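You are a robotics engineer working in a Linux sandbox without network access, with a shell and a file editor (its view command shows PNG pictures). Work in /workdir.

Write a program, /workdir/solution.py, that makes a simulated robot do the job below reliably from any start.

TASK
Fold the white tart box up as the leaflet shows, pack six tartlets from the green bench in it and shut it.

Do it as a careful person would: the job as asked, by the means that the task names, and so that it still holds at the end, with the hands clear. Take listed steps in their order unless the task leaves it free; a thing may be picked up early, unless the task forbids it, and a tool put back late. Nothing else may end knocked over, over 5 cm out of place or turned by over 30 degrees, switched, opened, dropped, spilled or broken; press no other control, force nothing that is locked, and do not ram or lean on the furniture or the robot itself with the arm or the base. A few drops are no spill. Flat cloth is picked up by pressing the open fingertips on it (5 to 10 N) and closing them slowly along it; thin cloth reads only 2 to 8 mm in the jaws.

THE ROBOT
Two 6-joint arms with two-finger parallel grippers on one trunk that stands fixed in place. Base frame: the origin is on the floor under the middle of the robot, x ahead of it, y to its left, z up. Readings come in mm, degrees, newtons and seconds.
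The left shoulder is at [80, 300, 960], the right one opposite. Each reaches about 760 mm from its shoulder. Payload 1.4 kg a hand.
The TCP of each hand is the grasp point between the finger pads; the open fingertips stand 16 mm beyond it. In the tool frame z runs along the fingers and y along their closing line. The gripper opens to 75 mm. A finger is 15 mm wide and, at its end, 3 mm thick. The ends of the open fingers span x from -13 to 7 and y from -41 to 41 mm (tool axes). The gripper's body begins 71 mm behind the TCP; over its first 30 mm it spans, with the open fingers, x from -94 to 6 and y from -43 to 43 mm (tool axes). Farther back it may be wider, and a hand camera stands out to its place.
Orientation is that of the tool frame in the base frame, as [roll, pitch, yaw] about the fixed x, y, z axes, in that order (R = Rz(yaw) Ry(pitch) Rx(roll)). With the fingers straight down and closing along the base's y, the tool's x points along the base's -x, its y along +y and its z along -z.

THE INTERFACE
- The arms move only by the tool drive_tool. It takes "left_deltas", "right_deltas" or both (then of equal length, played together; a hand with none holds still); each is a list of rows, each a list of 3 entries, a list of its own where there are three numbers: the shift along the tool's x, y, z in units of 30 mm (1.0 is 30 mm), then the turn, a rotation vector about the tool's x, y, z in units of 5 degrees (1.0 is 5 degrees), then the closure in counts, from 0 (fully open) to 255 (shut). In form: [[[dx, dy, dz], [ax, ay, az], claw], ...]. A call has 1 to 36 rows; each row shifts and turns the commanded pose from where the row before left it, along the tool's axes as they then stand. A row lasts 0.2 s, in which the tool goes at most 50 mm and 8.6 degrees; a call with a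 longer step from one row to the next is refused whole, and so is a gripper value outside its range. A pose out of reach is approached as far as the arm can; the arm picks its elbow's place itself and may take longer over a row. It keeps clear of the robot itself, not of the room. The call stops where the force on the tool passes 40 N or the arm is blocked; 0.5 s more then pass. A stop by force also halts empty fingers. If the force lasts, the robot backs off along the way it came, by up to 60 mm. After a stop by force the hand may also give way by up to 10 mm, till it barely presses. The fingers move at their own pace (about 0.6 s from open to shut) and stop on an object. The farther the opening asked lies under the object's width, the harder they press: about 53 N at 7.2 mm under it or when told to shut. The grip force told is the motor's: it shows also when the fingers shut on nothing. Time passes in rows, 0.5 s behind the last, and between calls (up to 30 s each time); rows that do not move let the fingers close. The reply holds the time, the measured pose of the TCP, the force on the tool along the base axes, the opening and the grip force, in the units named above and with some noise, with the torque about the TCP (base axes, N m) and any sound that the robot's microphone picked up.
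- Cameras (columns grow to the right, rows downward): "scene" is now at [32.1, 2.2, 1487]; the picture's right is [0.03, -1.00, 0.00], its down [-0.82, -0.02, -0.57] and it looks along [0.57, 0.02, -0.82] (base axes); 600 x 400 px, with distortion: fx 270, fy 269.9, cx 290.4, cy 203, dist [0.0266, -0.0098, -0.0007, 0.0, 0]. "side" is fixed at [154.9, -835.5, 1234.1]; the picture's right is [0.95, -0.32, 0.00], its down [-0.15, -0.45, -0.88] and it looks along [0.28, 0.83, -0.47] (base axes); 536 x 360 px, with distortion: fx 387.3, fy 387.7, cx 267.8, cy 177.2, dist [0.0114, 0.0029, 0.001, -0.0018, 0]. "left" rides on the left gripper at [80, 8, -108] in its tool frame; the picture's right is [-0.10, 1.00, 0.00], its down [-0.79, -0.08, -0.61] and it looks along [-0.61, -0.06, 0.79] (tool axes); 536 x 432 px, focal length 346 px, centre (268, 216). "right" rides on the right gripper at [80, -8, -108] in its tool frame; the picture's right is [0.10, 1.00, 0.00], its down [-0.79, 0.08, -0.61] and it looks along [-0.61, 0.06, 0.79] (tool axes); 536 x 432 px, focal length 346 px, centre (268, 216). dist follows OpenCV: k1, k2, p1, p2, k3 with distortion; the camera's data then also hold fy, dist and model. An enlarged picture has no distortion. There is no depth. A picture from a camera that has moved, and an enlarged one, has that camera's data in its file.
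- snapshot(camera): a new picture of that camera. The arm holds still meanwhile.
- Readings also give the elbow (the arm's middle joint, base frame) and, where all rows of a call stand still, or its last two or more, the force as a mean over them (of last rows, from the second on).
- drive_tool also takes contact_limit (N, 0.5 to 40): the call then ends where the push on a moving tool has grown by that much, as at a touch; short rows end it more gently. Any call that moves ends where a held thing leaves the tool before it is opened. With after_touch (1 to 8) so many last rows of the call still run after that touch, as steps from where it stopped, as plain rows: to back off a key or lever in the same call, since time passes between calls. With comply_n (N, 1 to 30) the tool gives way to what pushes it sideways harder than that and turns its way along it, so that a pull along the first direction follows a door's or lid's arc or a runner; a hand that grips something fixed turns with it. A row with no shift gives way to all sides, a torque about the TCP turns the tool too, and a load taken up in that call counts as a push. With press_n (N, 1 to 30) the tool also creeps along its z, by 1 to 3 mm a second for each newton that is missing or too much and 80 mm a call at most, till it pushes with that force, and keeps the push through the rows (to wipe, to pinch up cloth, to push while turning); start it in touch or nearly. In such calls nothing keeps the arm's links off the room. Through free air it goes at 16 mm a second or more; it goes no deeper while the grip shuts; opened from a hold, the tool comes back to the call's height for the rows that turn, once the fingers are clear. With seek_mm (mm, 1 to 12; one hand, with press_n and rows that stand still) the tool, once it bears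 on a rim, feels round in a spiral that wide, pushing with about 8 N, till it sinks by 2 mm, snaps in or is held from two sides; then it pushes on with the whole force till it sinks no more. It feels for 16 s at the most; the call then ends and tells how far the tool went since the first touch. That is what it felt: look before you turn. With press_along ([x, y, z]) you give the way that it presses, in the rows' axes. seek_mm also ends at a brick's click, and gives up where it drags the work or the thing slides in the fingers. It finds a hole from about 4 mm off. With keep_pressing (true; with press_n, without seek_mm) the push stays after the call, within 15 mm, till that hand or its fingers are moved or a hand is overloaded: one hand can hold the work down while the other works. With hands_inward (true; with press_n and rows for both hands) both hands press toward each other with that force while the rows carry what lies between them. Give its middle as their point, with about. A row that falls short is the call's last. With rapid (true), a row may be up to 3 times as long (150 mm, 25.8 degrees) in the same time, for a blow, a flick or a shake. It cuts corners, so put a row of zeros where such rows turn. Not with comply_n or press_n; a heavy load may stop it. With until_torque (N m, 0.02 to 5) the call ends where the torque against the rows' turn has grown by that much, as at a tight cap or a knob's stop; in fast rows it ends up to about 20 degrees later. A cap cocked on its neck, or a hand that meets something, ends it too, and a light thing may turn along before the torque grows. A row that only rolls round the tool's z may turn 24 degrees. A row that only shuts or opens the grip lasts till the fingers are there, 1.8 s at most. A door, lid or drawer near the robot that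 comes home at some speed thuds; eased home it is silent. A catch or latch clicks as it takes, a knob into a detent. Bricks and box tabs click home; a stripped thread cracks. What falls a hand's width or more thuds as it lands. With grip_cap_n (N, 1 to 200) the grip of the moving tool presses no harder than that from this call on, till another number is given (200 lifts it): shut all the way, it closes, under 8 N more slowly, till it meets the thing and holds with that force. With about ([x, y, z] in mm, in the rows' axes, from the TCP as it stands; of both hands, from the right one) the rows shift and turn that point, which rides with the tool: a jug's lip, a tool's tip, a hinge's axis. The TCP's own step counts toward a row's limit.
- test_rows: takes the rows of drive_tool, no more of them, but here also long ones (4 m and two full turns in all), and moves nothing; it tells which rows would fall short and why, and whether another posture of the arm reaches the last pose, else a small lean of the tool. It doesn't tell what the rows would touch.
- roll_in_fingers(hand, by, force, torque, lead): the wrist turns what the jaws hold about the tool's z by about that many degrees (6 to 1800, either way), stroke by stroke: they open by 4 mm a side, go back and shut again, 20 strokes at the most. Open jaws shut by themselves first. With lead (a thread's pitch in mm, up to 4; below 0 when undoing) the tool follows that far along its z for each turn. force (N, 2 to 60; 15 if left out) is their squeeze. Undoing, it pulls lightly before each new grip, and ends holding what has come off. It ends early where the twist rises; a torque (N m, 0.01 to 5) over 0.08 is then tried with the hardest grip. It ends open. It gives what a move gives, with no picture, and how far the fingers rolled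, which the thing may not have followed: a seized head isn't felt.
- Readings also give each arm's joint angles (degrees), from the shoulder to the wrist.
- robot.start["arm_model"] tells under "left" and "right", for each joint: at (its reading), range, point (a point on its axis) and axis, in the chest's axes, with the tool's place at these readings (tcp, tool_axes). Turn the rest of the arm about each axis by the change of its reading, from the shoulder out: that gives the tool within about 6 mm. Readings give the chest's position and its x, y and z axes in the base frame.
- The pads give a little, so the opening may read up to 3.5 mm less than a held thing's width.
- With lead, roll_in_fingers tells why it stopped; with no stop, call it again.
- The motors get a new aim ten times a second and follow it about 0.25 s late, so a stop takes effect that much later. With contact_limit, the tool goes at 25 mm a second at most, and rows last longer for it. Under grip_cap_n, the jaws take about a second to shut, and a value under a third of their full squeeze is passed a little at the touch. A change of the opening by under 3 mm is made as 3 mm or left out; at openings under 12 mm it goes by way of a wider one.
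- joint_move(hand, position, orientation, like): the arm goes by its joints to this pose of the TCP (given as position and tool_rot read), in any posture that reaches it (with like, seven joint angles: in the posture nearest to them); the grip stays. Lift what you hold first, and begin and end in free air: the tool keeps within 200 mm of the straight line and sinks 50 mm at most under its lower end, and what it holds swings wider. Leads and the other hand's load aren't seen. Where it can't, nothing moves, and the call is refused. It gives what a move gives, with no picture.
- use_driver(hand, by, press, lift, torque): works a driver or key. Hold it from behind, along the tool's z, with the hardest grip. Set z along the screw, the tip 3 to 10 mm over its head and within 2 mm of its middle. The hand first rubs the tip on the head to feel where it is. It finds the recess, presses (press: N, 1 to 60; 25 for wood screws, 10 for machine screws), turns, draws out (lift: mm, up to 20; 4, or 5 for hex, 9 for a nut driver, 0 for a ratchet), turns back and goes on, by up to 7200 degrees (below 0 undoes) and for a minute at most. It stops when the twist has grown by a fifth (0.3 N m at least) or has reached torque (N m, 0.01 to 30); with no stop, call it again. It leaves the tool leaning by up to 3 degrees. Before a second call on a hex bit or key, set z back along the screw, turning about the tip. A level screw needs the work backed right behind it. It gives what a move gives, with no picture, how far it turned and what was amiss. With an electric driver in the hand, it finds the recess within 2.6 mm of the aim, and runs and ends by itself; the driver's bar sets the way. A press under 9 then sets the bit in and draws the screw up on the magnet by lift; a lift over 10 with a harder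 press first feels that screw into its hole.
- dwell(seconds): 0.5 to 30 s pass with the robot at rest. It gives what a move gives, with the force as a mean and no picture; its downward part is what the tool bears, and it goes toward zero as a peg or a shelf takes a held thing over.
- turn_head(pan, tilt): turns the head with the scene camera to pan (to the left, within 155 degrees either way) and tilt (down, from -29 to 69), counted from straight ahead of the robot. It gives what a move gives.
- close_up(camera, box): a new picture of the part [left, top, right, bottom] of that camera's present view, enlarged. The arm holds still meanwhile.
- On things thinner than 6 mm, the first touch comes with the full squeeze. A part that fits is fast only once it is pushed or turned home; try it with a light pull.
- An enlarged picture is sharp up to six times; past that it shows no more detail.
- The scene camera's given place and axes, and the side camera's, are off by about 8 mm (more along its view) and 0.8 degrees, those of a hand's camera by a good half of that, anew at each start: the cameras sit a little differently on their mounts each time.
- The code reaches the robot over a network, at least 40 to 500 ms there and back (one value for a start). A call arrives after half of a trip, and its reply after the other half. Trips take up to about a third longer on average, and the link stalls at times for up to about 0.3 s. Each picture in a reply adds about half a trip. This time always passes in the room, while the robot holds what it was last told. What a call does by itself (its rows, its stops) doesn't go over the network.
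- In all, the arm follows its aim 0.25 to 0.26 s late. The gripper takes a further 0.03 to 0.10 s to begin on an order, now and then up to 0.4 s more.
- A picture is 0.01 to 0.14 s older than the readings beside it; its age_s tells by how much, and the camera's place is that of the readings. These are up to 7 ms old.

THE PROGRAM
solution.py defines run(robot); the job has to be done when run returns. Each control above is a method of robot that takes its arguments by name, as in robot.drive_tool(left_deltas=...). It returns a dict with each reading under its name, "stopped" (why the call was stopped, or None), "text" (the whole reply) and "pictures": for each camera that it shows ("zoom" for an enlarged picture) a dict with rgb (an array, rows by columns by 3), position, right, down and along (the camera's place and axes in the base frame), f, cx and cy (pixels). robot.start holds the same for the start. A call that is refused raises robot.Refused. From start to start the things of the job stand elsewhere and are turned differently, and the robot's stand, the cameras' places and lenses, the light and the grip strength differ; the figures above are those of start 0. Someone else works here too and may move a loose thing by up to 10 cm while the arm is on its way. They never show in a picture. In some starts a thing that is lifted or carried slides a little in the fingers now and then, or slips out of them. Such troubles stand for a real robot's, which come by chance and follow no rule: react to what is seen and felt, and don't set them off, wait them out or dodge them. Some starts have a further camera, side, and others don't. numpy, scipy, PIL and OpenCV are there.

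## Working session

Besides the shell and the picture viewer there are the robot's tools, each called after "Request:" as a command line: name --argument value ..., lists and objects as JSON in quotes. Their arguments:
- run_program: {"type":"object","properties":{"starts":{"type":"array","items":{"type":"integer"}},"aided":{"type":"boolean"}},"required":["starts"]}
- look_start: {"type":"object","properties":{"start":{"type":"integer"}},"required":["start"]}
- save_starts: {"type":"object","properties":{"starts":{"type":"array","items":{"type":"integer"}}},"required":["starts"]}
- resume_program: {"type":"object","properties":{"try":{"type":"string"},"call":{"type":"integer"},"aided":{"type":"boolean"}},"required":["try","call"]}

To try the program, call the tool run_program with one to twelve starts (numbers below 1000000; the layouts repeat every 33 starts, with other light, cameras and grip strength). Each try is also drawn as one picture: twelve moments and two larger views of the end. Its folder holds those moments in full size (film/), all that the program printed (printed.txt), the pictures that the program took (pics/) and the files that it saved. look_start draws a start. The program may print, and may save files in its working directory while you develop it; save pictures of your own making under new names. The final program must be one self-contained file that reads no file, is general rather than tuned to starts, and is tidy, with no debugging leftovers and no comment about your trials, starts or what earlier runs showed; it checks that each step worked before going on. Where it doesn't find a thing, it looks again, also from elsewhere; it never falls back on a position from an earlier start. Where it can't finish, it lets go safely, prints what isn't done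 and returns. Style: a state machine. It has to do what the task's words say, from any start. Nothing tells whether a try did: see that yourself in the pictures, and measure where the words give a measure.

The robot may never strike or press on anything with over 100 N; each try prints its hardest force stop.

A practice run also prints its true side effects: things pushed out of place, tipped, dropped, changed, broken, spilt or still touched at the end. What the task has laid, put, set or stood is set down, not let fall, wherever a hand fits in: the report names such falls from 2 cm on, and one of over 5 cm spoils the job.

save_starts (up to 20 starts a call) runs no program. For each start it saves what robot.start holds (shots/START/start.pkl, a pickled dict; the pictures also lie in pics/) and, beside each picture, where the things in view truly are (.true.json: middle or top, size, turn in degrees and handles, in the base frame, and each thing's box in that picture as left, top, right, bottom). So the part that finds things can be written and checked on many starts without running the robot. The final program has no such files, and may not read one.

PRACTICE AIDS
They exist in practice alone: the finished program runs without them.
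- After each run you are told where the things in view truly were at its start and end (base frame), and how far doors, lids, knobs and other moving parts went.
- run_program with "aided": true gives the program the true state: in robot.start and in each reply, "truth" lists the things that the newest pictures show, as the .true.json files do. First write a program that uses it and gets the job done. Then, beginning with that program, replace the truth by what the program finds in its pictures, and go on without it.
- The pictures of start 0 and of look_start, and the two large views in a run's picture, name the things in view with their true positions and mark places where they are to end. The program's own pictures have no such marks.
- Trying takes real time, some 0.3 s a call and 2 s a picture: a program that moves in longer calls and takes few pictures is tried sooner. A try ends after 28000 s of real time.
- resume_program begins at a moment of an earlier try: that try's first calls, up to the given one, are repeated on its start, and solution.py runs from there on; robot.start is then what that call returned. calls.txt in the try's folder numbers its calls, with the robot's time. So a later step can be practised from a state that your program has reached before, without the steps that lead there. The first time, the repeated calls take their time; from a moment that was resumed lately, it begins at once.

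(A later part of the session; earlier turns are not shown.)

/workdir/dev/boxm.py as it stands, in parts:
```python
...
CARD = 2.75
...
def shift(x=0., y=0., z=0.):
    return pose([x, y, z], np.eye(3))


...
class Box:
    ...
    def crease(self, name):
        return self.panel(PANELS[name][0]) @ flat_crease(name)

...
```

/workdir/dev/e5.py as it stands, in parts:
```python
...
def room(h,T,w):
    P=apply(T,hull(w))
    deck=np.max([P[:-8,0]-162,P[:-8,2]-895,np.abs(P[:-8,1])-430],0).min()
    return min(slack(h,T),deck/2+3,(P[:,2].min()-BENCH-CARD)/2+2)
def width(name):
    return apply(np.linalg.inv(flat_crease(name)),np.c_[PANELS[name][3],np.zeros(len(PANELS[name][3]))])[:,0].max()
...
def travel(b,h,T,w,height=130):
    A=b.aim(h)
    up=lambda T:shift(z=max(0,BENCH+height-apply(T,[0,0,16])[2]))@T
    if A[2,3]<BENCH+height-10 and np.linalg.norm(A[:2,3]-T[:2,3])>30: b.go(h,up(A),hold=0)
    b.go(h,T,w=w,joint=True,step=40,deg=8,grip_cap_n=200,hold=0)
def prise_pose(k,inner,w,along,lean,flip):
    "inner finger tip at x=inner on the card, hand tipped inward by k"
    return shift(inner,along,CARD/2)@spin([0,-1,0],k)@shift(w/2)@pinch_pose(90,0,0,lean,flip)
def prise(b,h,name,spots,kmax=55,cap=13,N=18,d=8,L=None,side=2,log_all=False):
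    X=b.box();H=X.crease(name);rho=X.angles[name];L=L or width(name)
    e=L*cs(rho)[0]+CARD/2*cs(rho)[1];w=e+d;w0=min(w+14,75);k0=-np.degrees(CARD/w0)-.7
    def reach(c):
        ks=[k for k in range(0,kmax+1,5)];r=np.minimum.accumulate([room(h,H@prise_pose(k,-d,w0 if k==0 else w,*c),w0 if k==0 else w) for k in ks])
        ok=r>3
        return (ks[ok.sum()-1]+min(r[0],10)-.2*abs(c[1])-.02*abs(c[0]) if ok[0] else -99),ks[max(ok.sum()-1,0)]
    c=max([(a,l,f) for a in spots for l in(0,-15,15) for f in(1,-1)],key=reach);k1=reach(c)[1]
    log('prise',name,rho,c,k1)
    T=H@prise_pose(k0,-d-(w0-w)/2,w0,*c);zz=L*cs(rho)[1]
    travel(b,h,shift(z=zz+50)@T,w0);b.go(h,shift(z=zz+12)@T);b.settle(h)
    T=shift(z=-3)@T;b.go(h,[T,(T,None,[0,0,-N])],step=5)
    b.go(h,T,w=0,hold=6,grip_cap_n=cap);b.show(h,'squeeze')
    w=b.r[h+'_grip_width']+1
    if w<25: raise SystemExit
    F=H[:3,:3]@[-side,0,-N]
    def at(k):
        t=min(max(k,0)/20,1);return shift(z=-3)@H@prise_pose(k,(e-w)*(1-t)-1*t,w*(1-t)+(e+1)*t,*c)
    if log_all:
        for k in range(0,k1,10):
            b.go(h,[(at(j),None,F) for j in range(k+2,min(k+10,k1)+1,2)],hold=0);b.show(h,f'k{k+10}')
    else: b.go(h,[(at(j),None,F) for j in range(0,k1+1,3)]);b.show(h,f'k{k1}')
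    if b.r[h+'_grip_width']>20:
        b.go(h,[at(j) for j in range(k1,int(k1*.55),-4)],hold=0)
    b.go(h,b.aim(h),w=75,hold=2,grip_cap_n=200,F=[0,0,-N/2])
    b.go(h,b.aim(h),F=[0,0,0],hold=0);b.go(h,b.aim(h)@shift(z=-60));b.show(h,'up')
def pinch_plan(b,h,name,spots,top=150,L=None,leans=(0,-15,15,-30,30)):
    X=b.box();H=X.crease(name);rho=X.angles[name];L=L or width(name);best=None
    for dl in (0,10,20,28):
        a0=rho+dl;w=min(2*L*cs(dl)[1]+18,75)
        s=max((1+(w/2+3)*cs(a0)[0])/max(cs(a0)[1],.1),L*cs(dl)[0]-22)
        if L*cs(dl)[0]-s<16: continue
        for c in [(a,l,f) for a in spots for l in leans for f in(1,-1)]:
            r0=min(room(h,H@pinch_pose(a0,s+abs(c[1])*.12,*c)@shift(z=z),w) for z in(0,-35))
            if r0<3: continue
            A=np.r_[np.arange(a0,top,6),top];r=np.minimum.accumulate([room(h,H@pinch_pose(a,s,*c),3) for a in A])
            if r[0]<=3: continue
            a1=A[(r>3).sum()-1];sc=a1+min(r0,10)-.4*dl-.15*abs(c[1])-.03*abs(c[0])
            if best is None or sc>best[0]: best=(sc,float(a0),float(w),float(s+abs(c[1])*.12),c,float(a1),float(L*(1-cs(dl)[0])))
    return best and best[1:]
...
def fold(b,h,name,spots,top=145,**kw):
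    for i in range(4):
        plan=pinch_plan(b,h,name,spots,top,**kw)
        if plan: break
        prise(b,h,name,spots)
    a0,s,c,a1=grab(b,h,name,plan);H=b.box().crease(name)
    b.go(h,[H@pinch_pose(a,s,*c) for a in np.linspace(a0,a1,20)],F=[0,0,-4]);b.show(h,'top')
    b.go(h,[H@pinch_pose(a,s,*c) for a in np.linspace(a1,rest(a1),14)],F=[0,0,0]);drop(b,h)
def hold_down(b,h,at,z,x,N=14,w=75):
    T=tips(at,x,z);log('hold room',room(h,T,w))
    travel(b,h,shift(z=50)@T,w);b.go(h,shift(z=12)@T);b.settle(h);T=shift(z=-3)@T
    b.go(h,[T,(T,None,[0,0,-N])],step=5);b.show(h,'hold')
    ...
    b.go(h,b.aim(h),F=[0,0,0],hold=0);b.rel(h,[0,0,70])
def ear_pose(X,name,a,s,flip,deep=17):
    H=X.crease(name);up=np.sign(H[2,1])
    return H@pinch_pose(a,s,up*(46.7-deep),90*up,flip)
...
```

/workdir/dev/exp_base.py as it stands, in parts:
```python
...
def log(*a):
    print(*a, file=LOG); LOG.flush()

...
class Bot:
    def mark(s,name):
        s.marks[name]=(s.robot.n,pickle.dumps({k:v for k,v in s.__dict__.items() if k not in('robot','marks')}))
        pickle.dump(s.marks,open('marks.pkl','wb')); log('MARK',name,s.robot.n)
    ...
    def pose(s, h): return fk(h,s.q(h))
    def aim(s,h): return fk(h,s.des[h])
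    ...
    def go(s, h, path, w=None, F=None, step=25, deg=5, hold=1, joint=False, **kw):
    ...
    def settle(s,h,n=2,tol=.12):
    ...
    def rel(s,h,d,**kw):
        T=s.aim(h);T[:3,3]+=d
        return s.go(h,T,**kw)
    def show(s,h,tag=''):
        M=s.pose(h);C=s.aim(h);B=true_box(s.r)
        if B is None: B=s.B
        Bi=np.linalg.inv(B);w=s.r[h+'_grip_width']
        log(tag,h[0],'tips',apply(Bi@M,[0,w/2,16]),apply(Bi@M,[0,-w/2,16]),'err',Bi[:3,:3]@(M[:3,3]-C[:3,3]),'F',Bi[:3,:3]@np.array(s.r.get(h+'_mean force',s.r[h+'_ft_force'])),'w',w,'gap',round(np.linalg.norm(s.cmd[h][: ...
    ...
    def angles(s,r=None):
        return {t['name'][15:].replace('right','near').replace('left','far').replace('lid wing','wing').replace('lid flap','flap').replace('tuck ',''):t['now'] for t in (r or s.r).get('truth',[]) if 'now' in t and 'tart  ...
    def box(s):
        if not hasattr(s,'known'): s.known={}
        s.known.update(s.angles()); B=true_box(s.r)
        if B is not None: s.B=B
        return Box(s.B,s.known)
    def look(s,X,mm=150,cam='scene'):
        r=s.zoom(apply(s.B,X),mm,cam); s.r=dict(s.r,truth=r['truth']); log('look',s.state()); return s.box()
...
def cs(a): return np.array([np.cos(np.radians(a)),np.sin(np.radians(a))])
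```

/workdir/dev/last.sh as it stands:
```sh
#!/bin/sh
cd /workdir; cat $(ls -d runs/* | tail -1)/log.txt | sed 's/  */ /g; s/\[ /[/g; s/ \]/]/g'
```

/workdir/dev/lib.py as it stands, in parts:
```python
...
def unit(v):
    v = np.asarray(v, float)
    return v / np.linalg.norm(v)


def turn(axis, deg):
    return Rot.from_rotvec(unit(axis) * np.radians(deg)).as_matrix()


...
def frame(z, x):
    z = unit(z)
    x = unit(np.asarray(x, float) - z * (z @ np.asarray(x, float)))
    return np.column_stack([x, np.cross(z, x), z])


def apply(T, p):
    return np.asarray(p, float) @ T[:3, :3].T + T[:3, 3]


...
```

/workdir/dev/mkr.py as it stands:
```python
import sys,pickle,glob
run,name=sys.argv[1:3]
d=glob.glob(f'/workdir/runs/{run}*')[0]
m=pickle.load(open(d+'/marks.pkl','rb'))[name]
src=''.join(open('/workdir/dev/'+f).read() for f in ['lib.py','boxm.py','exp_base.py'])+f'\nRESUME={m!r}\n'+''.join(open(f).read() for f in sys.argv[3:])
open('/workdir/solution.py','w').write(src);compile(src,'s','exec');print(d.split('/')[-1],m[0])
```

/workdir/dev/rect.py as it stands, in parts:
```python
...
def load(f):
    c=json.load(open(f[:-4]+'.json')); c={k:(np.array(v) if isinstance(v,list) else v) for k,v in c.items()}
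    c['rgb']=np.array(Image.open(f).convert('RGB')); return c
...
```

View /workdir/m.png

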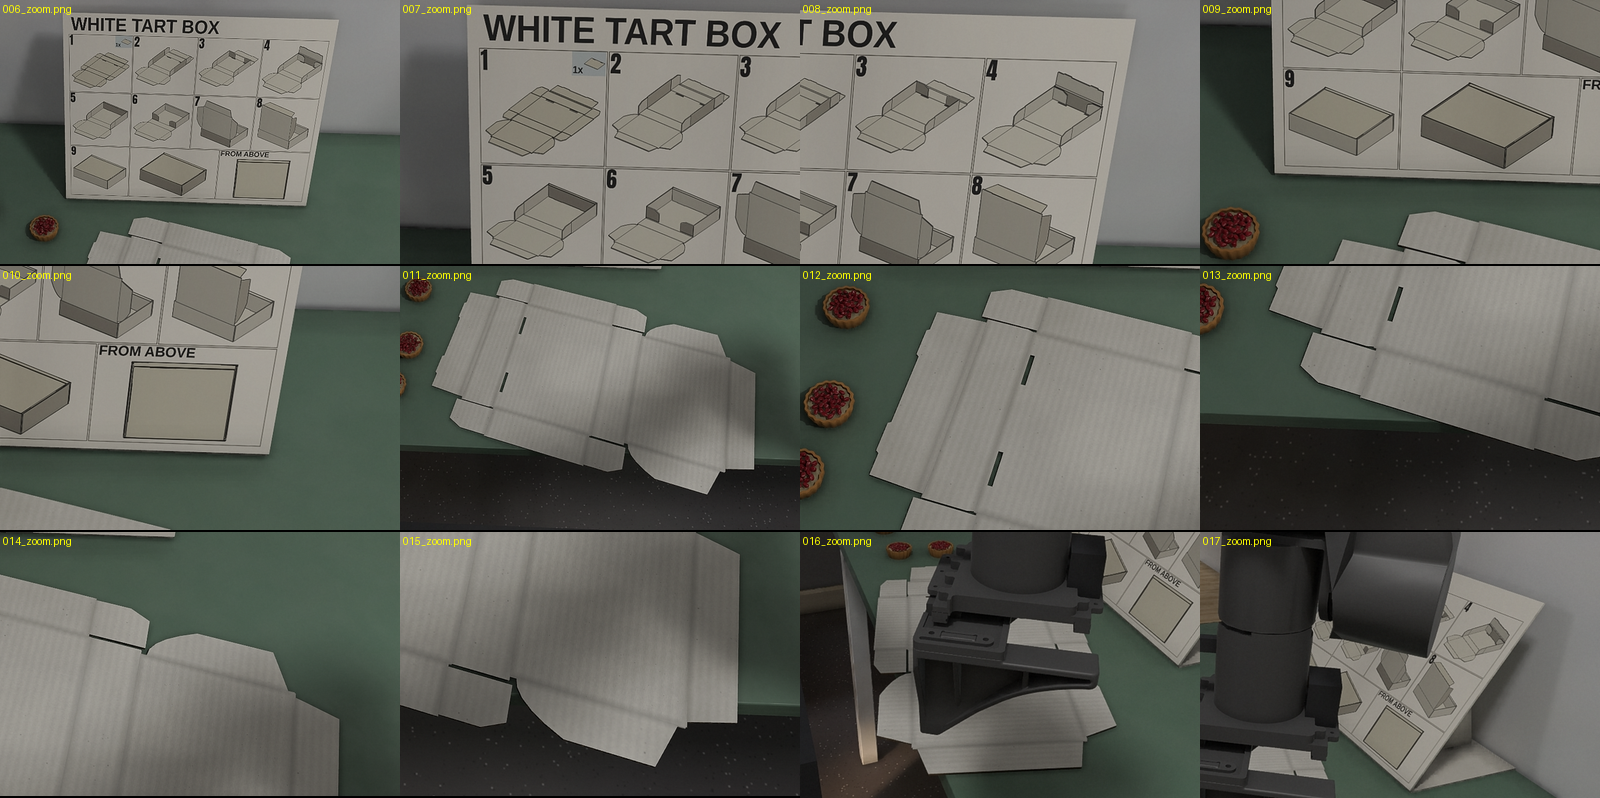

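```bash
cd /workdir; dev/last.sh; sed 's/  */ /g; s/\[ /[/g; s/ \]/]/g' runs/016_start0/log.txt | cut -c1-190; tail -30 runs/016_start0/solution.py
```

```text
look box[361.0, -186.0, 752.0] y-179 t0 ns=85 nbe=-11 nfe=-11
--- 18 13 8 0.0
squeeze r tips [-152.5 0.5 -4.5] [-89. 0.9 -1.7] err [1.1 0.7 -1.2] F [-0. 0.8 23.4] w 63.6 gap 77 box[363.0, -186.0, 751.0] y-179 t0 
0 th 4.4 w 63.3 g 8.0 tips [-14.9 -1.8 48.4 -0.9] F [7.5 -0.2 14.6] box 363.0
4 th 9.5 w 62.9 g 13.9 tips [-16.3 -2.3 46.4 2.4] F [7.9 -0.4 14.3] box 363.0
8 th 13.9 w 62.5 g 12.2 tips [-17.7 -2.4 44.3 5.6] F [7.7 0.5 13.4] box 363.0
12 th 19.2 w 62.2 g 10.3 tips [-18.3 -2.7 42.6 9.6] F [7.5 0.1 14.7] box 363.0
16 th 24.5 w 61.8 g 7.5 tips [-18.9 -2.6 40.7 13.7] F [9.3 -0.6 13.7] box 363.0
20 th 5.5 w 44.0 g 0.0 tips [-14.6 -2.9 27.1 11.] F [5.3 -1. 13.2] box 361.0
24 th 5.5 w 25.9 g 0.1 tips [-14. -2.9 10.1 6.4] F [5.9 0.1 13.6] box 362.0
--- 18 22 2 5.5
squeeze r tips [-152.5 0.1 -4.4] [-97.5 0.1 -1.6] err [0.7 -0. -1.1] F [-0. 1.3 23.1] w 55.1 gap 78 box[362.0, -186.0, 751.0] y-179 t0 fs=7
0 th 12.8 w 46.2 g 15.2 tips [1.9 -1.2 48. -0.] F [8.3 -0.1 14.5] box 360.0
4 th 16.5 w 45.1 g 20.8 tips [1.2 -1.4 46.1 2.4] F [8.6 -0.4 14.5] box 360.0
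8 th 20.3 w 45.1 g 21.0 tips [-0.5 -2.1 44.1 4.6] F [7.2 0.4 12.3] box 360.0
12 th 23.8 w 45.1 g 20.8 tips [-1.3 -2.5 42.9 6.8] F [9. 0.7 13.1] box 360.0
16 th 28.1 w 42.9 g 21.2 tips [1.1 -1.7 42.3 10.] F [8.4 1.1 12.8] box 357.0
20 th 31.5 w 42.9 g 20.7 tips [0.4 -1.7 41. 12.4] F [8.3 -0. 12.7] box 357.0
24 th 35.8 w 41.1 g 18.4 tips [1.5 -0.6 39.3 15.7] F [6.8 0.1 13.9] box 355.0
28 th 39.4 w 41.1 g 17.6 tips [0.9 -0.6 37.6 17.9] F [7.1 0.4 15.2] box 355.0
STOPPED stopped in row 1 (right hand): the arm was blocked (hand on something outside); the commanded pose is now the measured one
32 th 44.0 w 39.2 g 9.0 tips [8.1 6.1 41.4 26.9] F [0.2 -0.7 2.3] box 355.0
36 th 50.4 w 33.7 g 11.9 tips [10.2 10.5 37.3 30.5] F [1.2 -2.3 7.9] box 358.0
40 th 56.8 w 28.9 g 17.1 tips [11.2 15. 32.9 34.1] F [-1. -2.1 10.8] box 360.0
prise near side 0.0 (0, 15, 1) 50
squeeze r tips [155.2 10.4 -8.3] [97.6 10.1 -5.3] err [2.3 9.6 -8.] F [2.4 0.3 29.1] w 57.7 box[441.0, -94.0, 751.0] y165 t0 
k10 r tips [148. 7. 6.7] [91. 6.7 -0.2] err [-4.3 5.9 -3.9] F [11.2 1.9 25.5] w 57.4 box[441.0, -94.0, 751.0] y165 t0 ns=13
k20 r tips [144.3 6.9 16.3] [90.1 6.5 0.1] err [-7.8 5.9 -2.6] F [12.5 2.1 26.9] w 56.6 box[441.0, -94.0, 751.0] y165 t0 ns=26
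k30 r tips [139.2 6.6 23.7] [91.2 6.4 -0.1] err [-8. 5.7 -2.7] F [11.4 2.8 28.2] w 53.6 box[441.0, -94.0, 751.0] y165 t0 ns=37
k40 r tips [135.5 6.5 27.7] [99.5 6.8 -0.1] err [-3.6 5.9 -4.4] F [10.8 3.1 27.9] w 45.5 box[441.0, -94.0, 751.0] y165 t0 ns=43
k50 r tips [129.5 6.5 33.] [99.5 6.6 -0.3] err [-3.7 6. -4.9] F [11.2 3.3 28.7] w 44.8 box[441.0, -94.0, 751.0] y165 t0 ns=54
up r tips [128.1 15.6 85.9] [63.4 15.5 49.2] err [-1.4 0.5 2.3] F [0.7 0.8 -4.4] w 74.4 box[443.0, -95.0, 752.0] y165 t0 ns=24
pinch near side (52.5, np.float64(63.63263590278858), np.float64(31.57597280017145), (0, 30, 1), np.float64(142.5))
shut r tips [133.3 1.2 31.9] [131.6 1.2 33.3] err [-7.8 -7. 5.7] F [2.7 3.6 4.3] w 2.2 box[462.0, -94.0, 751.0] y164 t0 ns=47
MARK pinched 24
100 r tips [99.4 1.1 43.2] [97.5 1.1 43.] err [-14. -5.1 10.6] F [6.3 4. 9.5] w 1.9 box[478.0, -94.0, 751.0] y163 t0 ns=96
carried r tips [81.9 3.8 26.4] [80.2 3.8 25.5] err [-0.7 -5.5 -3.] F [-1. -2.1 2.9] w 1.9 box[332.0, -176.0, 762.0] y-177 t13 ns=132 nfe=-2 bw=-1 fw=1
[(120, 28), (125, 25), (130, 22), (135, 19), (140, 14), (145, 9), (150, 3), (155, -3)]
top150 r tips [68.8 4.9 27.3] [67.7 4.9 25.4] err [-2.9 -4.9 8.8] F [7.1 -2.5 10.6] w 2.2 box[333.0, -176.0, 751.0] y-177 t0 ns=145 nbe=-17 nfe=-17
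lever r tips [66.9 4.5 21.7] [65.7 4.5 19.8] err [-4.6 -5.3 10.1] F [5.2 -2.1 15.2] w 2.2 box[333.0, -176.0, 753.0] y-177 t2 ns=148 nbe=-26 nfe=-26
back r tips [100.6 -0.4 35.6] [98.7 -0.3 35.8] err [7.8 -3.8 2.7] F [-4.6 2.3 0.8] w 1.9 box[353.0, -183.0, 775.0] y-178 t18 ns=104 nbe=-11 nfe=-11 bw=-1 fw=3
off r tips [114.3 24.2 74.] [84.5 24.9 77.4] err [-3.3 -0.1 4.] F [0.6 -2.4 -4.8] w 30.0 box[361.0, -186.0, 752.0] y-179 t0 ns=85 nbe=-11 nfe=-11
MARK near 32
look box[361.0, -186.0, 752.0] y-179 t0 nbe=-11 ns=85
prise far side 0.0 (0, 0, 1) 55
squeeze r tips [-149.6 4.6 -10.9] [-85.3 3.9 -7.] err [5.5 4.1 -10.3] F [1.1 -0.5 28.] w 64.4 box[362.0, -186.0, 751.0] y-179 t0 
k10 r tips [-146. 3.1 3.3] [-86.5 3.4 -2.8] err [17.5 7.1 -7.3] F [-12.5 1.1 20.7] w 59.9 box[349.0, -188.0, 751.0] y-180 t0 fs=11
k20 r tips [-128.9 3.3 5.4] [-85. 3.8 -5.] err [29.1 7.5 -10.5] F [-8.9 1.1 24.2] w 45.1 box[349.0, -188.0, 751.0] y-180 t0 fs=1
k30 r tips [-88.7 4.5 -6.3] [-83.8 4.7 -8.] err [47. 8.3 -21.1] F [-3.8 1.5 28.8] w 5.2 box[349.0, -188.0, 751.0] y-180 t0 fs=1 ns=85
STOPPED stopped in row 5 (right hand): the force on the tool passed its limit at 50 N (the readings are from after the stop); the commanded pose is now the measured one
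k40 r tips [-91.5 2. 0.8] [-91.5 2. 0.8] err [0. 0. 0.] F [3.8 1.1 2.6] w 0.0 box[349.0, -188.0, 751.0] y-180 t0 fs=1 ns=85
STOPPED stopped in row 9 (right hand): the force on the tool passed its limit at 42 N (the readings are from after the stop); the commanded pose is now the measured one
k50 r tips [-93.3 1.6 2.4] [-93.3 1.6 2.4] err [0. 0. 0.] F [3.3 1.7 6.7] w 0.0 box[349.0, -188.0, 751.0] y-180 t0 fs=1 ns=85
STOPPED stopped in row 9 (right hand): the force on the tool passed its limit at 41 N (the readings are from after the stop); the commanded pose is now the measured one
k60 r tips [-93.1 1.7 3.3] [-93.1 1.7 3.3] err [0. 0. 0.] F [2.3 2.1 4.9] w 0.0 box[349.0, -188.0, 751.0] y-180 t0 fs=1 ns=85
STOPPED stopped in row 7 (right hand): the arm was blocked (hand on something outside); the commanded pose is now the measured one
up r tips [-93.5 3.9 96.7] [-44.2 4.2 40.6] err [2.8 1.6 -2.6] F [-5.5 0.2 -3.7] w 74.7 box[350.0, -188.0, 751.0] y-180 t0 fs=1 ns=85
prise far side 1.1 (0, 0, 1) 55
squeeze r tips [-127.4 4.5 -8.4] [-127.4 4.5 -8.4] err [-4.9 3.4 -9.8] F [-0.2 0.2 29.8] w 0.0 box[352.0, -187.0, 752.0] y-180 t0 
k10 r tips [-126.9 2.7 -4.1] [-126.9 2.7 -4.1] err [9.7 1.5 -9.] F [-9.9 -0.8 22.4] w 0.0 box[352.0, -187.0, 752.0] y-180 t0 
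STOPPED stopped in row 5 (right hand): the arm was blocked (hand on something outside); the commanded pose is now the measured one
k20 r tips [-132.2 1.5 2.] [-132.2 1.5 2.] err [0. 0. 0.] F [0.3 1.4 2.8] w 0.0 box[338.0, -190.0, 752.0] y180 t0 
STOPPED stopped in row 13 (right hand): the arm was blocked (hand on something outside); the commanded pose is now the measured one
k30 r tips [-131. 2.2 2.1] [-131. 2.2 2.1] err [0. 0. 0.] F [1.3 0.5 2.5] w 0.0 box[320.0, -193.0, 751.0] y-180 t0 
STOPPED stopped in row 13 (right hand): the arm was blocked (hand on something outside); the commanded pose is now the measured one
k40 r tips [-130.1 1.5 1.9] [-130.1 1.5 1.9] err [0. 0. 0.] F [3. 1.6 6.9] w 0.0 box[318.0, -194.0, 752.0] y-180 t0 
STOPPED stopped in row 13 (right hand): the arm was blocked; the commanded pose is now the measured one
k50 r tips [-128.6 1.6 2.] [-128.6 1.6 2.] err [0. 0. 0.] F [4.2 2.3 9.3] w 0.0 box[315.0, -195.0, 751.0] y-180 t0 
STOPPED stopped in row 10 (right hand): the arm was blocked; the commanded pose is now the measured one
k60 r tips [-129.2 1.4 0.9] [-129.2 1.4 0.9] err [0. 0. 0.] F [3.8 0.9 10.3] w 0.0 box[314.0, -195.0, 751.0] y-180 t0 
up r tips [-120.3 4. 61.] [-69.3 6.2 6.9] err [-1.3 1.7 -6.9] F [-3.9 1.2 -6.7] w 74.4 box[305.0, -192.0, 752.0] y-180 t0 ns=85
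prise far side 1.0 (0, 0, 1) 55
squeeze r tips [-147.9 0.8 -10.5] [-94.8 0.5 -6.8] err [0.5 -0.5 -10.1] F [-3.9 1.1 31.7] w 53.3 box[307.0, -191.0, 752.0] y-180 t0 ffe=1 fbe=1
k10 r tips [-145.2 1.4 4.2] [-92.8 1.3 -3.1] err [4.2 0.3 -6.6] F [-12. -1. 23.7] w 52.9 box[307.0, -191.0, 751.0] y-180 t0 fs=14 ffe=1 fbe=1
STOPPED stopped in row 5 (right hand): the arm was blocked (hand on something outside); the commanded pose is now the measured one
k20 r tips [-151.1 0.8 16.9] [-109.8 0.2 2.7] err [0. 0. 0.] F [0.2 -0.4 -0.1] w 43.7 box[300.0, -192.0, 752.0] y180 t0 fs=16 fbe=1
STOPPED stopped in row 13 (right hand): the arm was blocked (hand on something outside); the commanded pose is now the measured one
k30 r tips [-109.1 2.2 1.1] [-109.1 2.2 1.1] err [0. 0. 0.] F [1.6 -0.4 5.6] w 0.0 box[287.0, -207.0, 752.0] y-173 t0 fs=4 fbe=1
STOPPED stopped in row 10 (right hand): the force on the tool passed its limit at 47 N (the readings are from after the stop); the commanded pose is now the measured one
k40 r tips [-109.4 1.4 1.6] [-109.4 1.4 1.6] err [0. 0. 0.] F [3. 0.4 6.1] w 0.0 box[288.0, -207.0, 752.0] y-173 t0 fs=4 fbe=1
STOPPED stopped in row 12 (right hand): the force on the tool passed its limit at 40 N (the readings are from after the stop); the commanded pose is now the measured one
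k50 r tips [-109.3 0.2 2.6] [-109.3 0.2 2.6] err [0. 0. 0.] F [4.1 1.1 7.2] w 0.0 box[287.0, -207.0, 752.0] y-174 t0 fs=5 fbe=1 ns=85
STOPPED stopped in row 10 (right hand): the arm was blocked (hand on something outside); the commanded pose is now the measured one
SOUND right hand out of reach, approached as far as the arm can: row 9 (row 9: the arm would meet the robot's body; short by 7.0 mm and 1.0 degrees)
k60 r tips [-108.2 0.8 2.9] [-108.2 0.8 2.9] err [0. 0. 0.] F [1.6 -0.7 10.2] w 0.0 box[287.0, -206.0, 751.0] y-174 t0 fs=5 fbe=1 ns=85
STOPPED stopped in row 7 (right hand): the arm was blocked (hand on something outside); the commanded pose is now the measured one
up r tips [-103.4 3.3 97.6] [-57.8 -1.7 38.6] err [2.9 0.4 -1.8] F [-5.3 2.9 -6.] w 74.7 box[290.0, -203.0, 752.0] y-174 t0 fs=5 fbe=1 ns=85
prise far side 5.1 (0, 0, 1) 55
squeeze r tips [-130.8 4.3 -7.4] [-125.3 4.2 -7.2] err [-5.8 2.5 -8.7] F [-0. 0.5 30.9] w 5.5 box[292.0, -201.0, 752.0] y-174 t1 fbe=1
k10 r tips [-127.3 3.9 -3.6] [-127.3 3.9 -3.6] err [7.8 2. -8.7] F [-10.3 -1.1 20.2] w 0.0 box[292.0, -201.0, 752.0] y-174 t1 fbe=1
STOPPED stopped in row 5 (right hand): the arm was blocked (hand on something outside); the commanded pose is now the measured one
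k20 r tips [-131.8 2.7 1.8] [-131.8 2.7 1.8] err [0. 0. 0.] F [0.6 0.8 3.4] w 0.0 box[275.0, -205.0, 752.0] y-175 t1 fbe=1
STOPPED stopped in row 13 (right hand): the arm was blocked (hand on something outside); the commanded pose is now the measured one
k30 r tips [-129.2 3. 2.1] [-129.2 3. 2.1] err [0. 0. 0.] F [0. 0.3 4.4] w 0.0 box[261.0, -207.0, 753.0] y-176 t1 fbe=1
STOPPED stopped in row 13 (right hand): the arm was blocked (hand on something outside); the commanded pose is now the measured one
SOUND right hand out of reach, approached as far as the arm can: row 13 (row 13: the arm would meet the robot's body; short by 4.0 mm and 1.0 degrees)
k40 r tips [-126.4 3.4 2.2] [-126.4 3.4 2.2] err [0. 0. 0.] F [2.2 1. 6.7] w 0.0 box[261.0, -207.0, 753.0] y-176 t1 fbe=1
SOUND right hand out of reach, approached as far as the arm can: row 9 (row 9: the arm would meet the robot's body; short by 21.0 mm and 4.0 degrees)
k50 r tips [-116.1 6.5 -8.9] [-116.1 6.5 -8.9] err [28.2 10.9 -27.8] F [2.3 3.7 36.6] w 0.0 box[261.0, -206.0, 753.0] y-176 t1 fbe=1
SOUND right hand out of reach, approached as far as the arm can: row 2 (row 2: the arm would meet the robot's body; short by 4.0 mm and 2.0 degrees)
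k60 r tips [-116.2 6.5 -8.9] [-116.2 6.5 -8.9] err [26.1 10.9 -27.9] F [1.7 4.6 37.8] w 0.0 box[261.0, -206.0, 753.0] y-176 t1 fbe=1
STOPPED stopped in row 2 (right hand): the force on the tool passed its limit at 49 N (the readings are from after the stop); the commanded pose is now the measured one
up r tips [-124.2 -11.7 71.3] [-66. 0.1 26.1] err [9.1 0.8 -9.4] F [-5.2 0.9 -3.9] w 74.7 box[257.0, -200.0, 719.0] y175 t41 fs=4 fbe=1
    b.go(h,b.aim(h),w=w,hold=3,F=[0,0,0]);b.go(h,b.aim(h)@shift(z=-back));b.show(h,'off')
def run(robot):
    b=Bot(robot); B=b.B=true_box(robot.start); h='right'
    b.go('left',PARK['left'],joint=True)
    name='near side'
    for i in range(3):
        plan=pinch_plan(b,h,name,(-40,0,40))
        if plan: break
        prise(b,h,name,(-40,0,40),log_all=True)
    grab(b,h,name,plan);b.mark('pinched');a0,w,s,c,a1=plan
    X=b.box();hand=lambda B,a:Box(B).crease(name)@pinch_pose(a,s,*c)
    goal=pose([EDGE+68,-190,BENCH],turn(UP,180));deep=pose([EDGE-65+103.5,-190,BENCH],turn(UP,180))
    b.go(h,[hand(X.place,a) for a in np.linspace(a0,100,15)],F=[0,0,-3]);b.show(h,'100')
    b.go(h,[hand(blend(X.place,deep,t),100+20*t) for t in np.linspace(.1,1,10)],step=12);b.show(h,'carried')
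    log([(a,round(room(h,hand(deep,a),3))) for a in range(120,160,5)])
    top=max(a for a in range(120,151,2) if slack(h,hand(deep,a))>3)
    b.go(h,[hand(deep,a) for a in range(120,top+1,2)]);b.show(h,f'top{top}')
    lev=lambda a:shift(EDGE,0,BENCH)@spin([0,-1,0],a)@shift(-EDGE,0,-BENCH)@deep
    b.go(h,[hand(lev(k),top+k) for k in range(0,157-top,2)],F=[0,0,-7]);b.show(h,'lever')
    b.zoom(apply(goal,[60,0,40]),170,'side')
    b.go(h,[hand(deep,top)]+[hand(blend(deep,goal,t),top+(85-top)*t) for t in np.linspace(.1,1,10)],F=[0,0,0]);b.show(h,'back')
    drop(b,h);b.mark('near')
    name='far side';b.go(h,PARK[h],joint=True);b.look([-130,0,0],80)
    for i in range(4):
        plan=pinch_plan(b,h,name,(-40,0,40))
        if plan: break
        prise(b,h,name,(-40,0,40),log_all=True)
    grab(b,h,name,plan);a0,w,s,c,a1=plan;X=b.box()
    b.go(h,[hand(X.place,a) for a in np.linspace(a0,a1,20)],F=[0,0,-4]);b.show(h,'top')
    b.go(h,[hand(X.place,a) for a in np.linspace(a1,rest(a1),14)],F=[0,0,0]);drop(b,h);b.mark('far')
```

```bash
cd /workdir; cat > dev/t.py <<'E'
import json,glob,numpy as np
for s in range(20):
    T={}
    for f in glob.glob(f'shots/{s}/pics/*.true.json'):
        for t in json.load(open(f))['things']:
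            if 'size' in t and 'centre' in t: T[(t['name'],tuple(t['centre']))]=t
    b=[t for k,t in T.items() if k[0]=='white tart box']
    tt=sorted([k[1][:2] for k in T if k[0]=='tartlet'],key=lambda p:p[1])
    print(s,b[0]['centre'][:2] if b else None,b[0]['yaw'] if b else '',' '.join(f'{x:.0f},{y:.0f}' for x,y in tt),[k[0] for k in T if k[0] not in('tartlet','white tart box')],len(glob.glob(f'shots/{s}/pics/*side.png')))
E
python3 dev/t.py
```

```text
0 [441.0, -94.0] 165.0 580,150 463,152 388,171 619,256 482,294 389,295 [] 1
1 [448.0, -202.0] 150.0 561,40 484,44 371,73 623,151 385,154 474,154 [] 1
2 [498.0, -97.0] 155.0 633,124 429,132 509,169 674,217 524,272 434,290 [] 1
3 [481.0, -333.0] 166.0 543,-107 402,-39 478,-26 615,-25 506,59 404,90 [] 1
4 [515.0, -202.0] 163.0 541,63 428,64 635,71 719,111 449,178 539,182 [] 1
5 [403.0, -221.0] -167.0 299,14 420,21 513,25 596,35 320,112 409,150 [] 1
6 [472.0, -89.0] -171.0 373,141 474,149 615,168 560,267 462,275 357,287 [] 1
7 [451.0, -178.0] 173.0 479,58 635,66 392,79 481,143 586,162 392,176 [] 1
8 [431.0, -85.0] -175.0 609,134 496,162 410,164 369,243 453,249 622,251 [] 1
9 [452.0, -283.0] -173.0 598,-58 388,-32 479,-25 569,34 485,54 382,63 [] 1
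10 [375.0, -112.0] -169.0 318,173 553,175 390,175 387,250 541,260 304,290 [] 1
11 [450.0, -313.0] -172.0 486,-63 402,-58 584,-56 466,38 371,61 562,69 [] 1
12 [403.0, -213.0] -173.0 531,3 358,46 432,67 360,149 440,155 605,158 [] 1
13 [480.0, -104.0] 168.0 341,103 490,125 590,126 697,173 487,215 401,248 [] 1
14 [346.0, -171.0] 150.0 295,68 390,75 560,89 476,140 375,153 290,192 [] 1
15 [427.0, -174.0] 179.0 419,67 313,77 599,83 333,153 553,166 431,196 [] 1
16 [370.0, -342.0] -171.0 434,-89 453,23 268,24 375,26 289,128 467,132 [] 1
17 [402.0, -122.0] -174.0 548,113 327,125 440,127 440,205 552,233 354,240 [] 1
18 [440.0, -259.0] -176.0 293,-53 422,-28 520,-25 604,-8 335,91 414,93 [] 1
19 [511.0, -299.0] 156.0 615,-47 450,-40 533,-22 538,74 451,75 619,86 [] 1
```

```bash
cd /workdir
python3 - <<'E'
s=open('/workdir/dev/e5.py').read()
a=s.index('def prise(b'); b_=s.index('def pinch_plan')
new='''def prise(b,h,name,spots,kmax=55,cap=22,N=17,d=3,L=None,log_all=False,back=0,high=0):
    X=b.box();H=X.crease(name);rho=X.angles[name];L=L or width(name)
    e=L*cs(rho+back)[0]+CARD/2*cs(rho+back)[1];w0=min(e+d+16,75);k0=-np.degrees(CARD/w0)-.7
    if back: k0=-back
    def reach(c):
        ks=[k for k in range(0,kmax+1,5)];r=np.minimum.accumulate([room(h,H@prise_pose(k if k else k0,-d,w0 if k==0 else e,*c),w0 if k==0 else e) for k in ks])
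        ok=r>3
        return (ks[ok.sum()-1]+min(r[0],10)-.2*abs(c[1])-.02*abs(c[0]) if ok[0] else -99),ks[max(ok.sum()-1,0)]
    c=max([(a,l,f) for a in spots for l in(0,-15,15) for f in(1,-1)],key=reach);k1=reach(c)[1]
    log('prise',name,rho,c,k1)
    T=H@prise_pose(k0,-d-(w0-e-d)/2,w0,*c);zz=L*cs(rho)[1]+high
    travel(b,h,T@shift(z=-zz-40),w0);b.go(h,T@shift(z=-zz-12));b.settle(h)
    if rho>15: N=10
    T=shift(z=-3)@T;b.go(h,[T@shift(z=-8)],hold=0);b.go(h,[T,(T,None,[0,0,-N])],step=5)
    b.go(h,T,w=0,hold=6,grip_cap_n=cap);b.show(h,'squeeze')
    w=b.r[h+'_grip_width']+1
    if w<20: raise SystemExit
    def at(k):
        t=min(max(k-k0,0)/20,1);return shift(z=-3)@H@prise_pose(k,(e-w)*(1-t),w*(1-t)+e*t,*c)
    F=lambda k:[0,0,-np.interp(k,[10,35],[N,7])]
    for part in np.array_split(np.r_[np.arange(k0+3,k1,3),k1],5 if log_all else 1):
        b.go(h,[(at(j),None,F(j)) for j in part],hold=0 if log_all else 1);b.show(h,f'k{part[-1]:.0f}')
    b.go(h,[at(j) for j in range(k1,int(k1*.55),-4)],hold=0)
    b.go(h,b.aim(h),w=75,hold=2,grip_cap_n=200,F=[0,0,0])
    b.go(h,b.aim(h)@shift(z=-60-high));b.show(h,'up')
'''
s=s[:a]+new+s[b_:s.index('def ear_pose')]
s+='''
def ear(b,h,name,deep=22,gap=17):
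    X=b.box();sx=1 if 'near' in name else -1;sy=-1 if 'front' in name else 1
    lean=35*cs(X.angles[name.split()[0]+' side'])[0];z=48-deep
    path=[(-lean-24,36,-lean-26),(8-lean,36,-lean-26),(26-lean,18,-lean-22),(32-lean,0,-lean-18),(28-lean,-20,-lean-18),(22-lean,-33,-lean-18),(gap-2-lean/2,-33,-2-lean/2)]
    def at(u,v,o,R):
        return X.place@pose([sx*(103.5-(u+o)/2),sy*(76.2+v),z],R)@shift(z=-16)
    best=None
    for f in(1,-1):
        for ta in(0,-10,10,-20,20):
            for tb in(0,-15,15,-30,30):
                R=turn([0,1,0],ta)@turn([1,0,0],tb)@frame([0,0,-1],[0,f,0])
                sc=min(8,min(room(h,at(*p,R),p[0]-p[2]) for p in path))-.15*abs(ta)-.08*abs(tb)+(f==-sy)
                if best is None or sc>best[0]: best=(sc,R,f,ta,tb)
    R=best[1];log(name,best[0],best[2:])
    T=at(*path[0],R);travel(b,h,T@shift(z=-55),2);b.go(h,T,hold=0)
    for p in path[1:]:
        b.go(h,(at(*p,R),p[0]-p[2]),step=7,hold=2 if p is path[-1] else 0);b.show(h,'ear')
    b.go(h,(at(*path[4],R),path[4][0]-path[4][2]),step=10,hold=0);b.go(h,(at(*path[3],R),path[3][0]-path[3][2]),step=10,hold=0)
    b.rel(h,[0,0,50]);b.show(h,'off')
'''
open('/workdir/dev/e6.py','w').write(s)
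E
cat > dev/x.py <<'E'
def run(robot):
    b=Bot(robot); h='right'; name='far side'
    b.look([-130,0,0],80)
    for i in range(4):
        plan=pinch_plan(b,h,name,(-40,0,40),140)
        if plan: break
        prise(b,h,name,(-40,0,40),log_all=i<2);b.look([-130,0,0],80)
    fold(b,h,name,(-40,0,40),140);b.look([-130,0,0],80);b.mark('far')
    X=b.box();z=unit([.45,-.55,-.7])
    hold_down(b,'left',apply(X.place,[0,-168,CARD]),z,[.6,-.8,0],N=8,w=0);b.mark('held')
    b.look([-100,-100,20],60);ear(b,h,'far front ear');b.look([-100,-100,20],90)
    b.look([100,-100,20],60);ear(b,h,'near front ear');b.look([100,-100,20],90);b.mark('ears')
E
python3 dev/mkr.py 016 near dev/e6.py dev/x.py
```

```text
016_start0 32
```

Request:
resume_program --try "016_start0" --call 32 --aided true

```text
start 0: the program crashed; ended at 313 s after 109 calls; force stops 0; side effects: none; picture: runs/020_start0/film.png
truly, at the start (base frame, mm): white tart box middle [441.0, -94.0, 751.0], turned 165.0 degrees; tartlet middle [388.0, 171.0, 760.0], turned -89.0 degrees; white tart box inside top [441.0, -96.0, 753.0], turned 165.0 degrees; tartlet middle [389.0, 295.0, 760.0], turned -41.0 degrees; tartlet middle [580.0, 150.0, 760.0], turned 87.0 degrees; tartlet middle [463.0, 152.0, 760.0], turned -25.0 degrees; tartlet middle [619.0, 256.0, 760.0], turned 123.0 degrees; tartlet middle [482.0, 294.0, 760.0], turned 22.0 degrees; white tart box right side middle [317.0, -60.0, 751.0], turned to 0.0 degrees (shut 90.0, open 0.0); white tart box right back ear middle [290.0, -160.0, 751.0], turned to 0.0 degrees (shut 90.0, open 0.0); white tart box right front ear middle [345.0, 41.0, 751.0], turned to -0.0 degrees (shut 90.0, open 0.0); white tart box back wall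 middle [414.0, -194.0, 751.0], turned to -0.0 degrees (shut 90.0, open 0.0); white tart box right lid wing middle [273.0, -261.0, 751.0], turned to 0.0 degrees (shut 90.0, open 0.0); white tart box front wall middle [468.0, 6.0, 751.0], turned to -0.0 degrees (shut 90.0, open 0.0); white tart box wall top middle [476.0, 33.0, 751.0], turned to -0.0 degrees (shut 90.0, open 0.0); white tart box inner wall middle [483.0, 59.0, 751.0], turned to -0.0 degrees (shut 90.0, open 0.0)
truly, at the end (base frame, mm): white tart box middle [356.0, -184.0, 752.0], turned 177.0 degrees; tartlet middle [388.0, 171.0, 760.0], turned -89.0 degrees; white tart box inside top [356.0, -186.0, 753.0], turned 177.0 degrees; tartlet middle [389.0, 295.0, 760.0], turned -41.0 degrees; tartlet middle [580.0, 150.0, 760.0], turned 87.0 degrees; tartlet middle [463.0, 152.0, 760.0], turned -25.0 degrees; tartlet middle [619.0, 256.0, 760.0], turned 123.0 degrees; tartlet middle [482.0, 294.0, 760.0], turned 22.0 degrees; white tart box left side middle [485.0, -191.0, 752.0], turned to 0.0 degrees (shut 90.0, open 0.0); white tart box left back ear middle [479.0, -294.0, 752.0], turned to 0.7 degrees (shut 90.0, open 0.0); white tart box left front ear middle [491.0, -86.0, 752.0], turned to 0.2 degrees (shut 90.0, open 0.0); white tart box front wall middle [362.0, -80.0, 752.0], turned to -0.0 degrees (shut 90.0, open 0.0); white tart box back wall middle [351.0, -288.0, 752.0], turned to -0.0 degrees (shut 90.0, open 0.0); white tart box wall top middle [364.0, -52.0, 752.0], turned to -0.0 degrees (shut 90.0, open 0.0); white tart box inner wall middle [365.0, -25.0, 751.0], turned to 0.0 degrees (shut 90.0, open 0.0); white tart box right side middle [250.0, -178.0, 776.0], turned to 84.2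 degrees (shut 90.0, open 0.0)
truly, parts that move: white tart box right side turns from 90 (shut) to 0 (open) degrees: 0 at the start, 0 to 85.4 on the way, 84.2 at the end; white tart box right back ear turns from 90 (shut) to 0 (open) degrees: 0 at the start, -11.2 to 0 on the way, -11.2 at the end; white tart box right front ear turns from 90 (shut) to 0 (open) degrees: -0 at the start, -11 to -0 on the way, -11 at the end; white tart box back wall turns from 90 (shut) to 0 (open) degrees: -0 at the start, -0.2 to -0 on the way, -0 at the end; white tart box right lid wing turns from 90 (shut) to 0 (open) degrees: 0 at the start, 0 to 0.2 on the way, 0.2 at the end; white tart box front wall turns from 90 (shut) to 0 (open) degrees: -0 at the start, -0 to 0.2 on the way, -0 at the end; white tart box wall top turns from 90 (shut) to 0 (open) degrees: -0 at the start, -0 to -0 on the way, -0 at the end; white tart box inner wall turns from 90 (shut) to 0 (open) degrees: -0 at the start, -0 to -0 on the way, 0 at the end
Traceback (most recent call last):
  File "solution.py", line 450, in run
    fold(b,h,name,(-40,0,40),140);b.look([-130,0,0],80);b.mark('far')
    ~~~~^^^^^^^^^^^^^^^^^^^^^^^^^
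  File "solution.py", line 414, in fold
    a0,s,c,a1=grab(b,h,name,plan);H=b.box().crease(name)
              ~~~~^^^^^^^^^^^^^^^
  File "solution.py", line 402, in grab
    a0,w,s,c,a1,ds=plan;log('pinch',name,plan);H=b.box().crease(name);T=H@pinch_pose(a0,s,*c)
    ^^^^^^^^^^^^^^
TypeError: cannot unpack non-iterable NoneType object
```

```bash
cd /workdir; dev/last.sh
```

```text
look box[361.0, -186.0, 752.0] y-179 t0 ns=85 nbe=-11 nfe=-11
prise far side 0.0 (0, 0, 1) 55
squeeze r tips [-152.9 3.5 -4.3] [-97. 3.3 -1.6] err [-0.6 3.5 -0.9] F [-1.7 -0.1 21.7] w 55.9 gap 75 box[363.0, -186.0, 751.0] y-179 t0 
k9 r tips [-139.2 2.2 5.4] [-104.8 2. 0.4] err [4.6 3. -0.8] F [-4.6 1.1 15.] w 34.8 gap 64 box[360.0, -187.0, 751.0] y-179 t0 
k21 r tips [-108.1 2.1 2.] [-105.2 2.1 1.1] err [16.7 3. -6.6] F [-3.5 0.3 8.6] w 3.0 gap 49 box[363.0, -187.0, 752.0] y-179 t0 
k33 r tips [-106.1 2. 2.3] [-106.1 2. 2.3] err [14.9 3. -10.1] F [-4.8 -0. 4.] w 0.0 gap 30 box[363.0, -187.0, 751.0] y-179 t0 ns=85
k45 r tips [-104.4 2.6 1.6] [-104.4 2.6 1.6] err [13.6 3.5 -14.6] F [0.3 0.9 11.] w 0.0 gap 53 box[363.0, -187.0, 751.0] y-179 t0 ns=85
k55 r tips [-103.2 2.5 1.8] [-103.2 2.5 1.8] err [11.7 3.4 -17.] F [-4.1 1. 7.1] w 0.0 gap 55 box[363.0, -187.0, 751.0] y-179 t0 ns=85
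up r tips [-122.5 2.3 87.6] [-59. 2.2 48.2] err [-2.1 2.3 4.1] F [-6.9 -0.7 -2.6] w 74.7 gap 8 box[366.0, -186.0, 752.0] y-179 t0 ns=85
look box[366.0, -186.0, 752.0] y-179 t0 ns=85
prise far side 0.3 (0, 0, 1) 55
squeeze r tips [-153.4 3.5 -4.1] [-99.1 3. -1.4] err [-1.9 3.4 -0.7] F [-1.4 -0.1 21.7] w 54.4 gap 76 box[368.0, -186.0, 751.0] y-179 t0 
k9 r tips [-141.5 2.1 5.3] [-105.4 1.8 -0.2] err [3.6 2.8 -1.2] F [-5.7 -0.1 14.9] w 36.6 gap 66 box[365.0, -187.0, 751.0] y-179 t0 
k21 r tips [-106.8 2.3 0.7] [-106.8 2.3 0.7] err [17.5 3.2 -7.4] F [-5.2 0.5 11.1] w 0.0 gap 49 box[367.0, -187.0, 751.0] y-179 t0 
k33 r tips [-107.2 2. 2.] [-107.2 2. 2.] err [14.9 2.9 -10.5] F [-4.5 0.2 2.3] w 0.0 gap 30 box[367.0, -187.0, 751.0] y-179 t0 ns=85
k45 r tips [-106.2 2.4 1.1] [-106.2 2.4 1.1] err [13.8 3.2 -15.1] F [-0.8 0.4 10.2] w 0.0 gap 53 box[366.0, -187.0, 751.0] y-179 t0 ns=85
k55 r tips [-106. 1.6 1.4] [-106. 1.6 1.4] err [11.9 3.4 -17.4] F [-3.7 -0.4 7.9] w 0.0 gap 55 box[365.0, -188.0, 751.0] y-179 t0 ns=85
up r tips [-131.5 -0.2 87.1] [-68. 0.8 47.8] err [-2.2 3. 3.6] F [-5.5 -1.2 -3.6] w 74.7 gap 8 box[362.0, -187.0, 752.0] y-180 t0 ns=85
look box[362.0, -187.0, 752.0] y-180 t0 ns=85
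prise far side 0.0 (0, 0, 1) 55
squeeze r tips [-153.9 4.1 -3.9] [-103.3 3.4 -1.6] err [-3.2 3.8 -0.7] F [1.6 0.4 21.6] w 50.7 gap 76 box[363.0, -187.0, 751.0] y-180 t0 
k55 r tips [-109.8 3.1 2.1] [-109.8 3.1 2.1] err [12.1 5.9 -16.8] F [-3.2 1. 8.4] w 0.0 gap 55 box[357.0, -190.0, 751.0] y-180 t0 
up r tips [-130.4 1.5 85.2] [-66.6 1.6 45.5] err [-2.9 2.6 1.5] F [-5.9 -0.1 -2.1] w 75.1 gap 9 box[360.0, -188.0, 752.0] y-180 t0 ns=85
look box[360.0, -188.0, 752.0] y-180 t0 ns=85
prise far side 0.0 (0, 0, 1) 55
squeeze r tips [-153. 1. -4.3] [-96.5 1. -1.5] err [-0.4 0.9 -0.8] F [0.6 1.2 22.7] w 56.6 gap 74 box[362.0, -188.0, 751.0] y180 t0 
k55 r tips [-103.2 2.3 2.2] [-103.2 2.3 2.2] err [11.7 4.2 -16.7] F [-2.6 -0.3 10.1] w 0.0 gap 55 box[362.0, -190.0, 751.0] y180 t0 ns=85
up r tips [-131.8 0.1 88.3] [-68.3 0.1 48.9] err [-2.4 1.1 4.8] F [-7. -0.2 -2.8] w 74.7 gap 8 box[356.0, -189.0, 752.0] y180 t0 ns=85
look box[356.0, -189.0, 752.0] y180 t0 ns=85
prise far side 0.0 (0, 0, 1) 55
squeeze r tips [-152.2 3.2 -4.9] [-96. 3. -2.1] err [0.2 3. -1.4] F [-2.3 0.8 22.9] w 56.2 gap 73 box[358.0, -189.0, 751.0] y180 t0 
k55 r tips [-105.3 4.3 1.6] [-105.3 4.3 1.6] err [10.5 7. -17.4] F [-3.6 1.2 9.8] w 0.0 gap 54 box[357.0, -190.0, 751.0] y179 t0 ns=84
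up r tips [-124.5 3.3 87.4] [-61.1 5.3 47.8] err [-2.1 3.4 3.8] F [-5.8 -0.5 -1.6] w 74.7 gap 8 box[359.0, -185.0, 752.0] y178 t0 ns=84
prise far side 0.0 (0, 0, 1) 55
squeeze r tips [-152.5 1.1 -4.4] [-97. 1.2 -1.6] err [-1.4 0. -0.9] F [-1.4 0.8 21.7] w 55.5 gap 75 box[362.0, -184.0, 751.0] y178 t0 
k55 r tips [-106.1 3.6 1.6] [-106.1 3.6 1.6] err [11.7 4.6 -17.3] F [-3.1 0.7 9.2] w 0.0 gap 54 box[358.0, -186.0, 751.0] y178 t0 ns=84
up r tips [-128.6 1. 86.2] [-65.2 0.8 46.8] err [-3.3 1. 2.7] F [-6.9 -0.2 -3.1] w 74.7 gap 9 box[359.0, -185.0, 752.0] y178 t0 ns=84
prise far side 0.0 (0, 0, 1) 55
squeeze r tips [-153.1 2.6 -4.4] [-96.1 2.6 -1.6] err [-0.3 1.5 -0.9] F [-1. 1. 22.7] w 57.0 gap 74 box[361.0, -184.0, 751.0] y178 t0 
k55 r tips [-105.8 3.5 1.7] [-105.8 3.5 1.7] err [11.1 5.2 -17.3] F [-1.8 0.7 10.2] w 0.0 gap 54 box[359.0, -187.0, 751.0] y178 t0 ns=84
up r tips [-130.4 1.1 85.8] [-67.2 1.2 46.] err [-2. 0.2 2.1] F [-6.2 0.8 -2.8] w 74.7 gap 8 box[356.0, -184.0, 752.0] y178 t0 ns=84
prise far side 0.0 (0, 0, 1) 55
squeeze r tips [-152.5 1. -4.3] [-95.6 0.9 -1.5] err [0.3 0.8 -0.9] F [-0.8 1.2 22.7] w 57.0 gap 73 box[358.0, -184.0, 751.0] y178 t0 
k55 r tips [-106.2 2.2 1.5] [-106.2 2.2 1.5] err [12.5 6.2 -17.3] F [-2.9 -0.1 9.3] w 0.0 gap 53 box[354.0, -186.0, 751.0] y177 t0 ns=84
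up r tips [-128.4 -1.6 86.6] [-64.9 -0.6 47.2] err [-3.1 0.5 3.1] F [-7.2 -0.6 -3.] w 74.7 gap 9 box[356.0, -184.0, 752.0] y177 t0 ns=84
```

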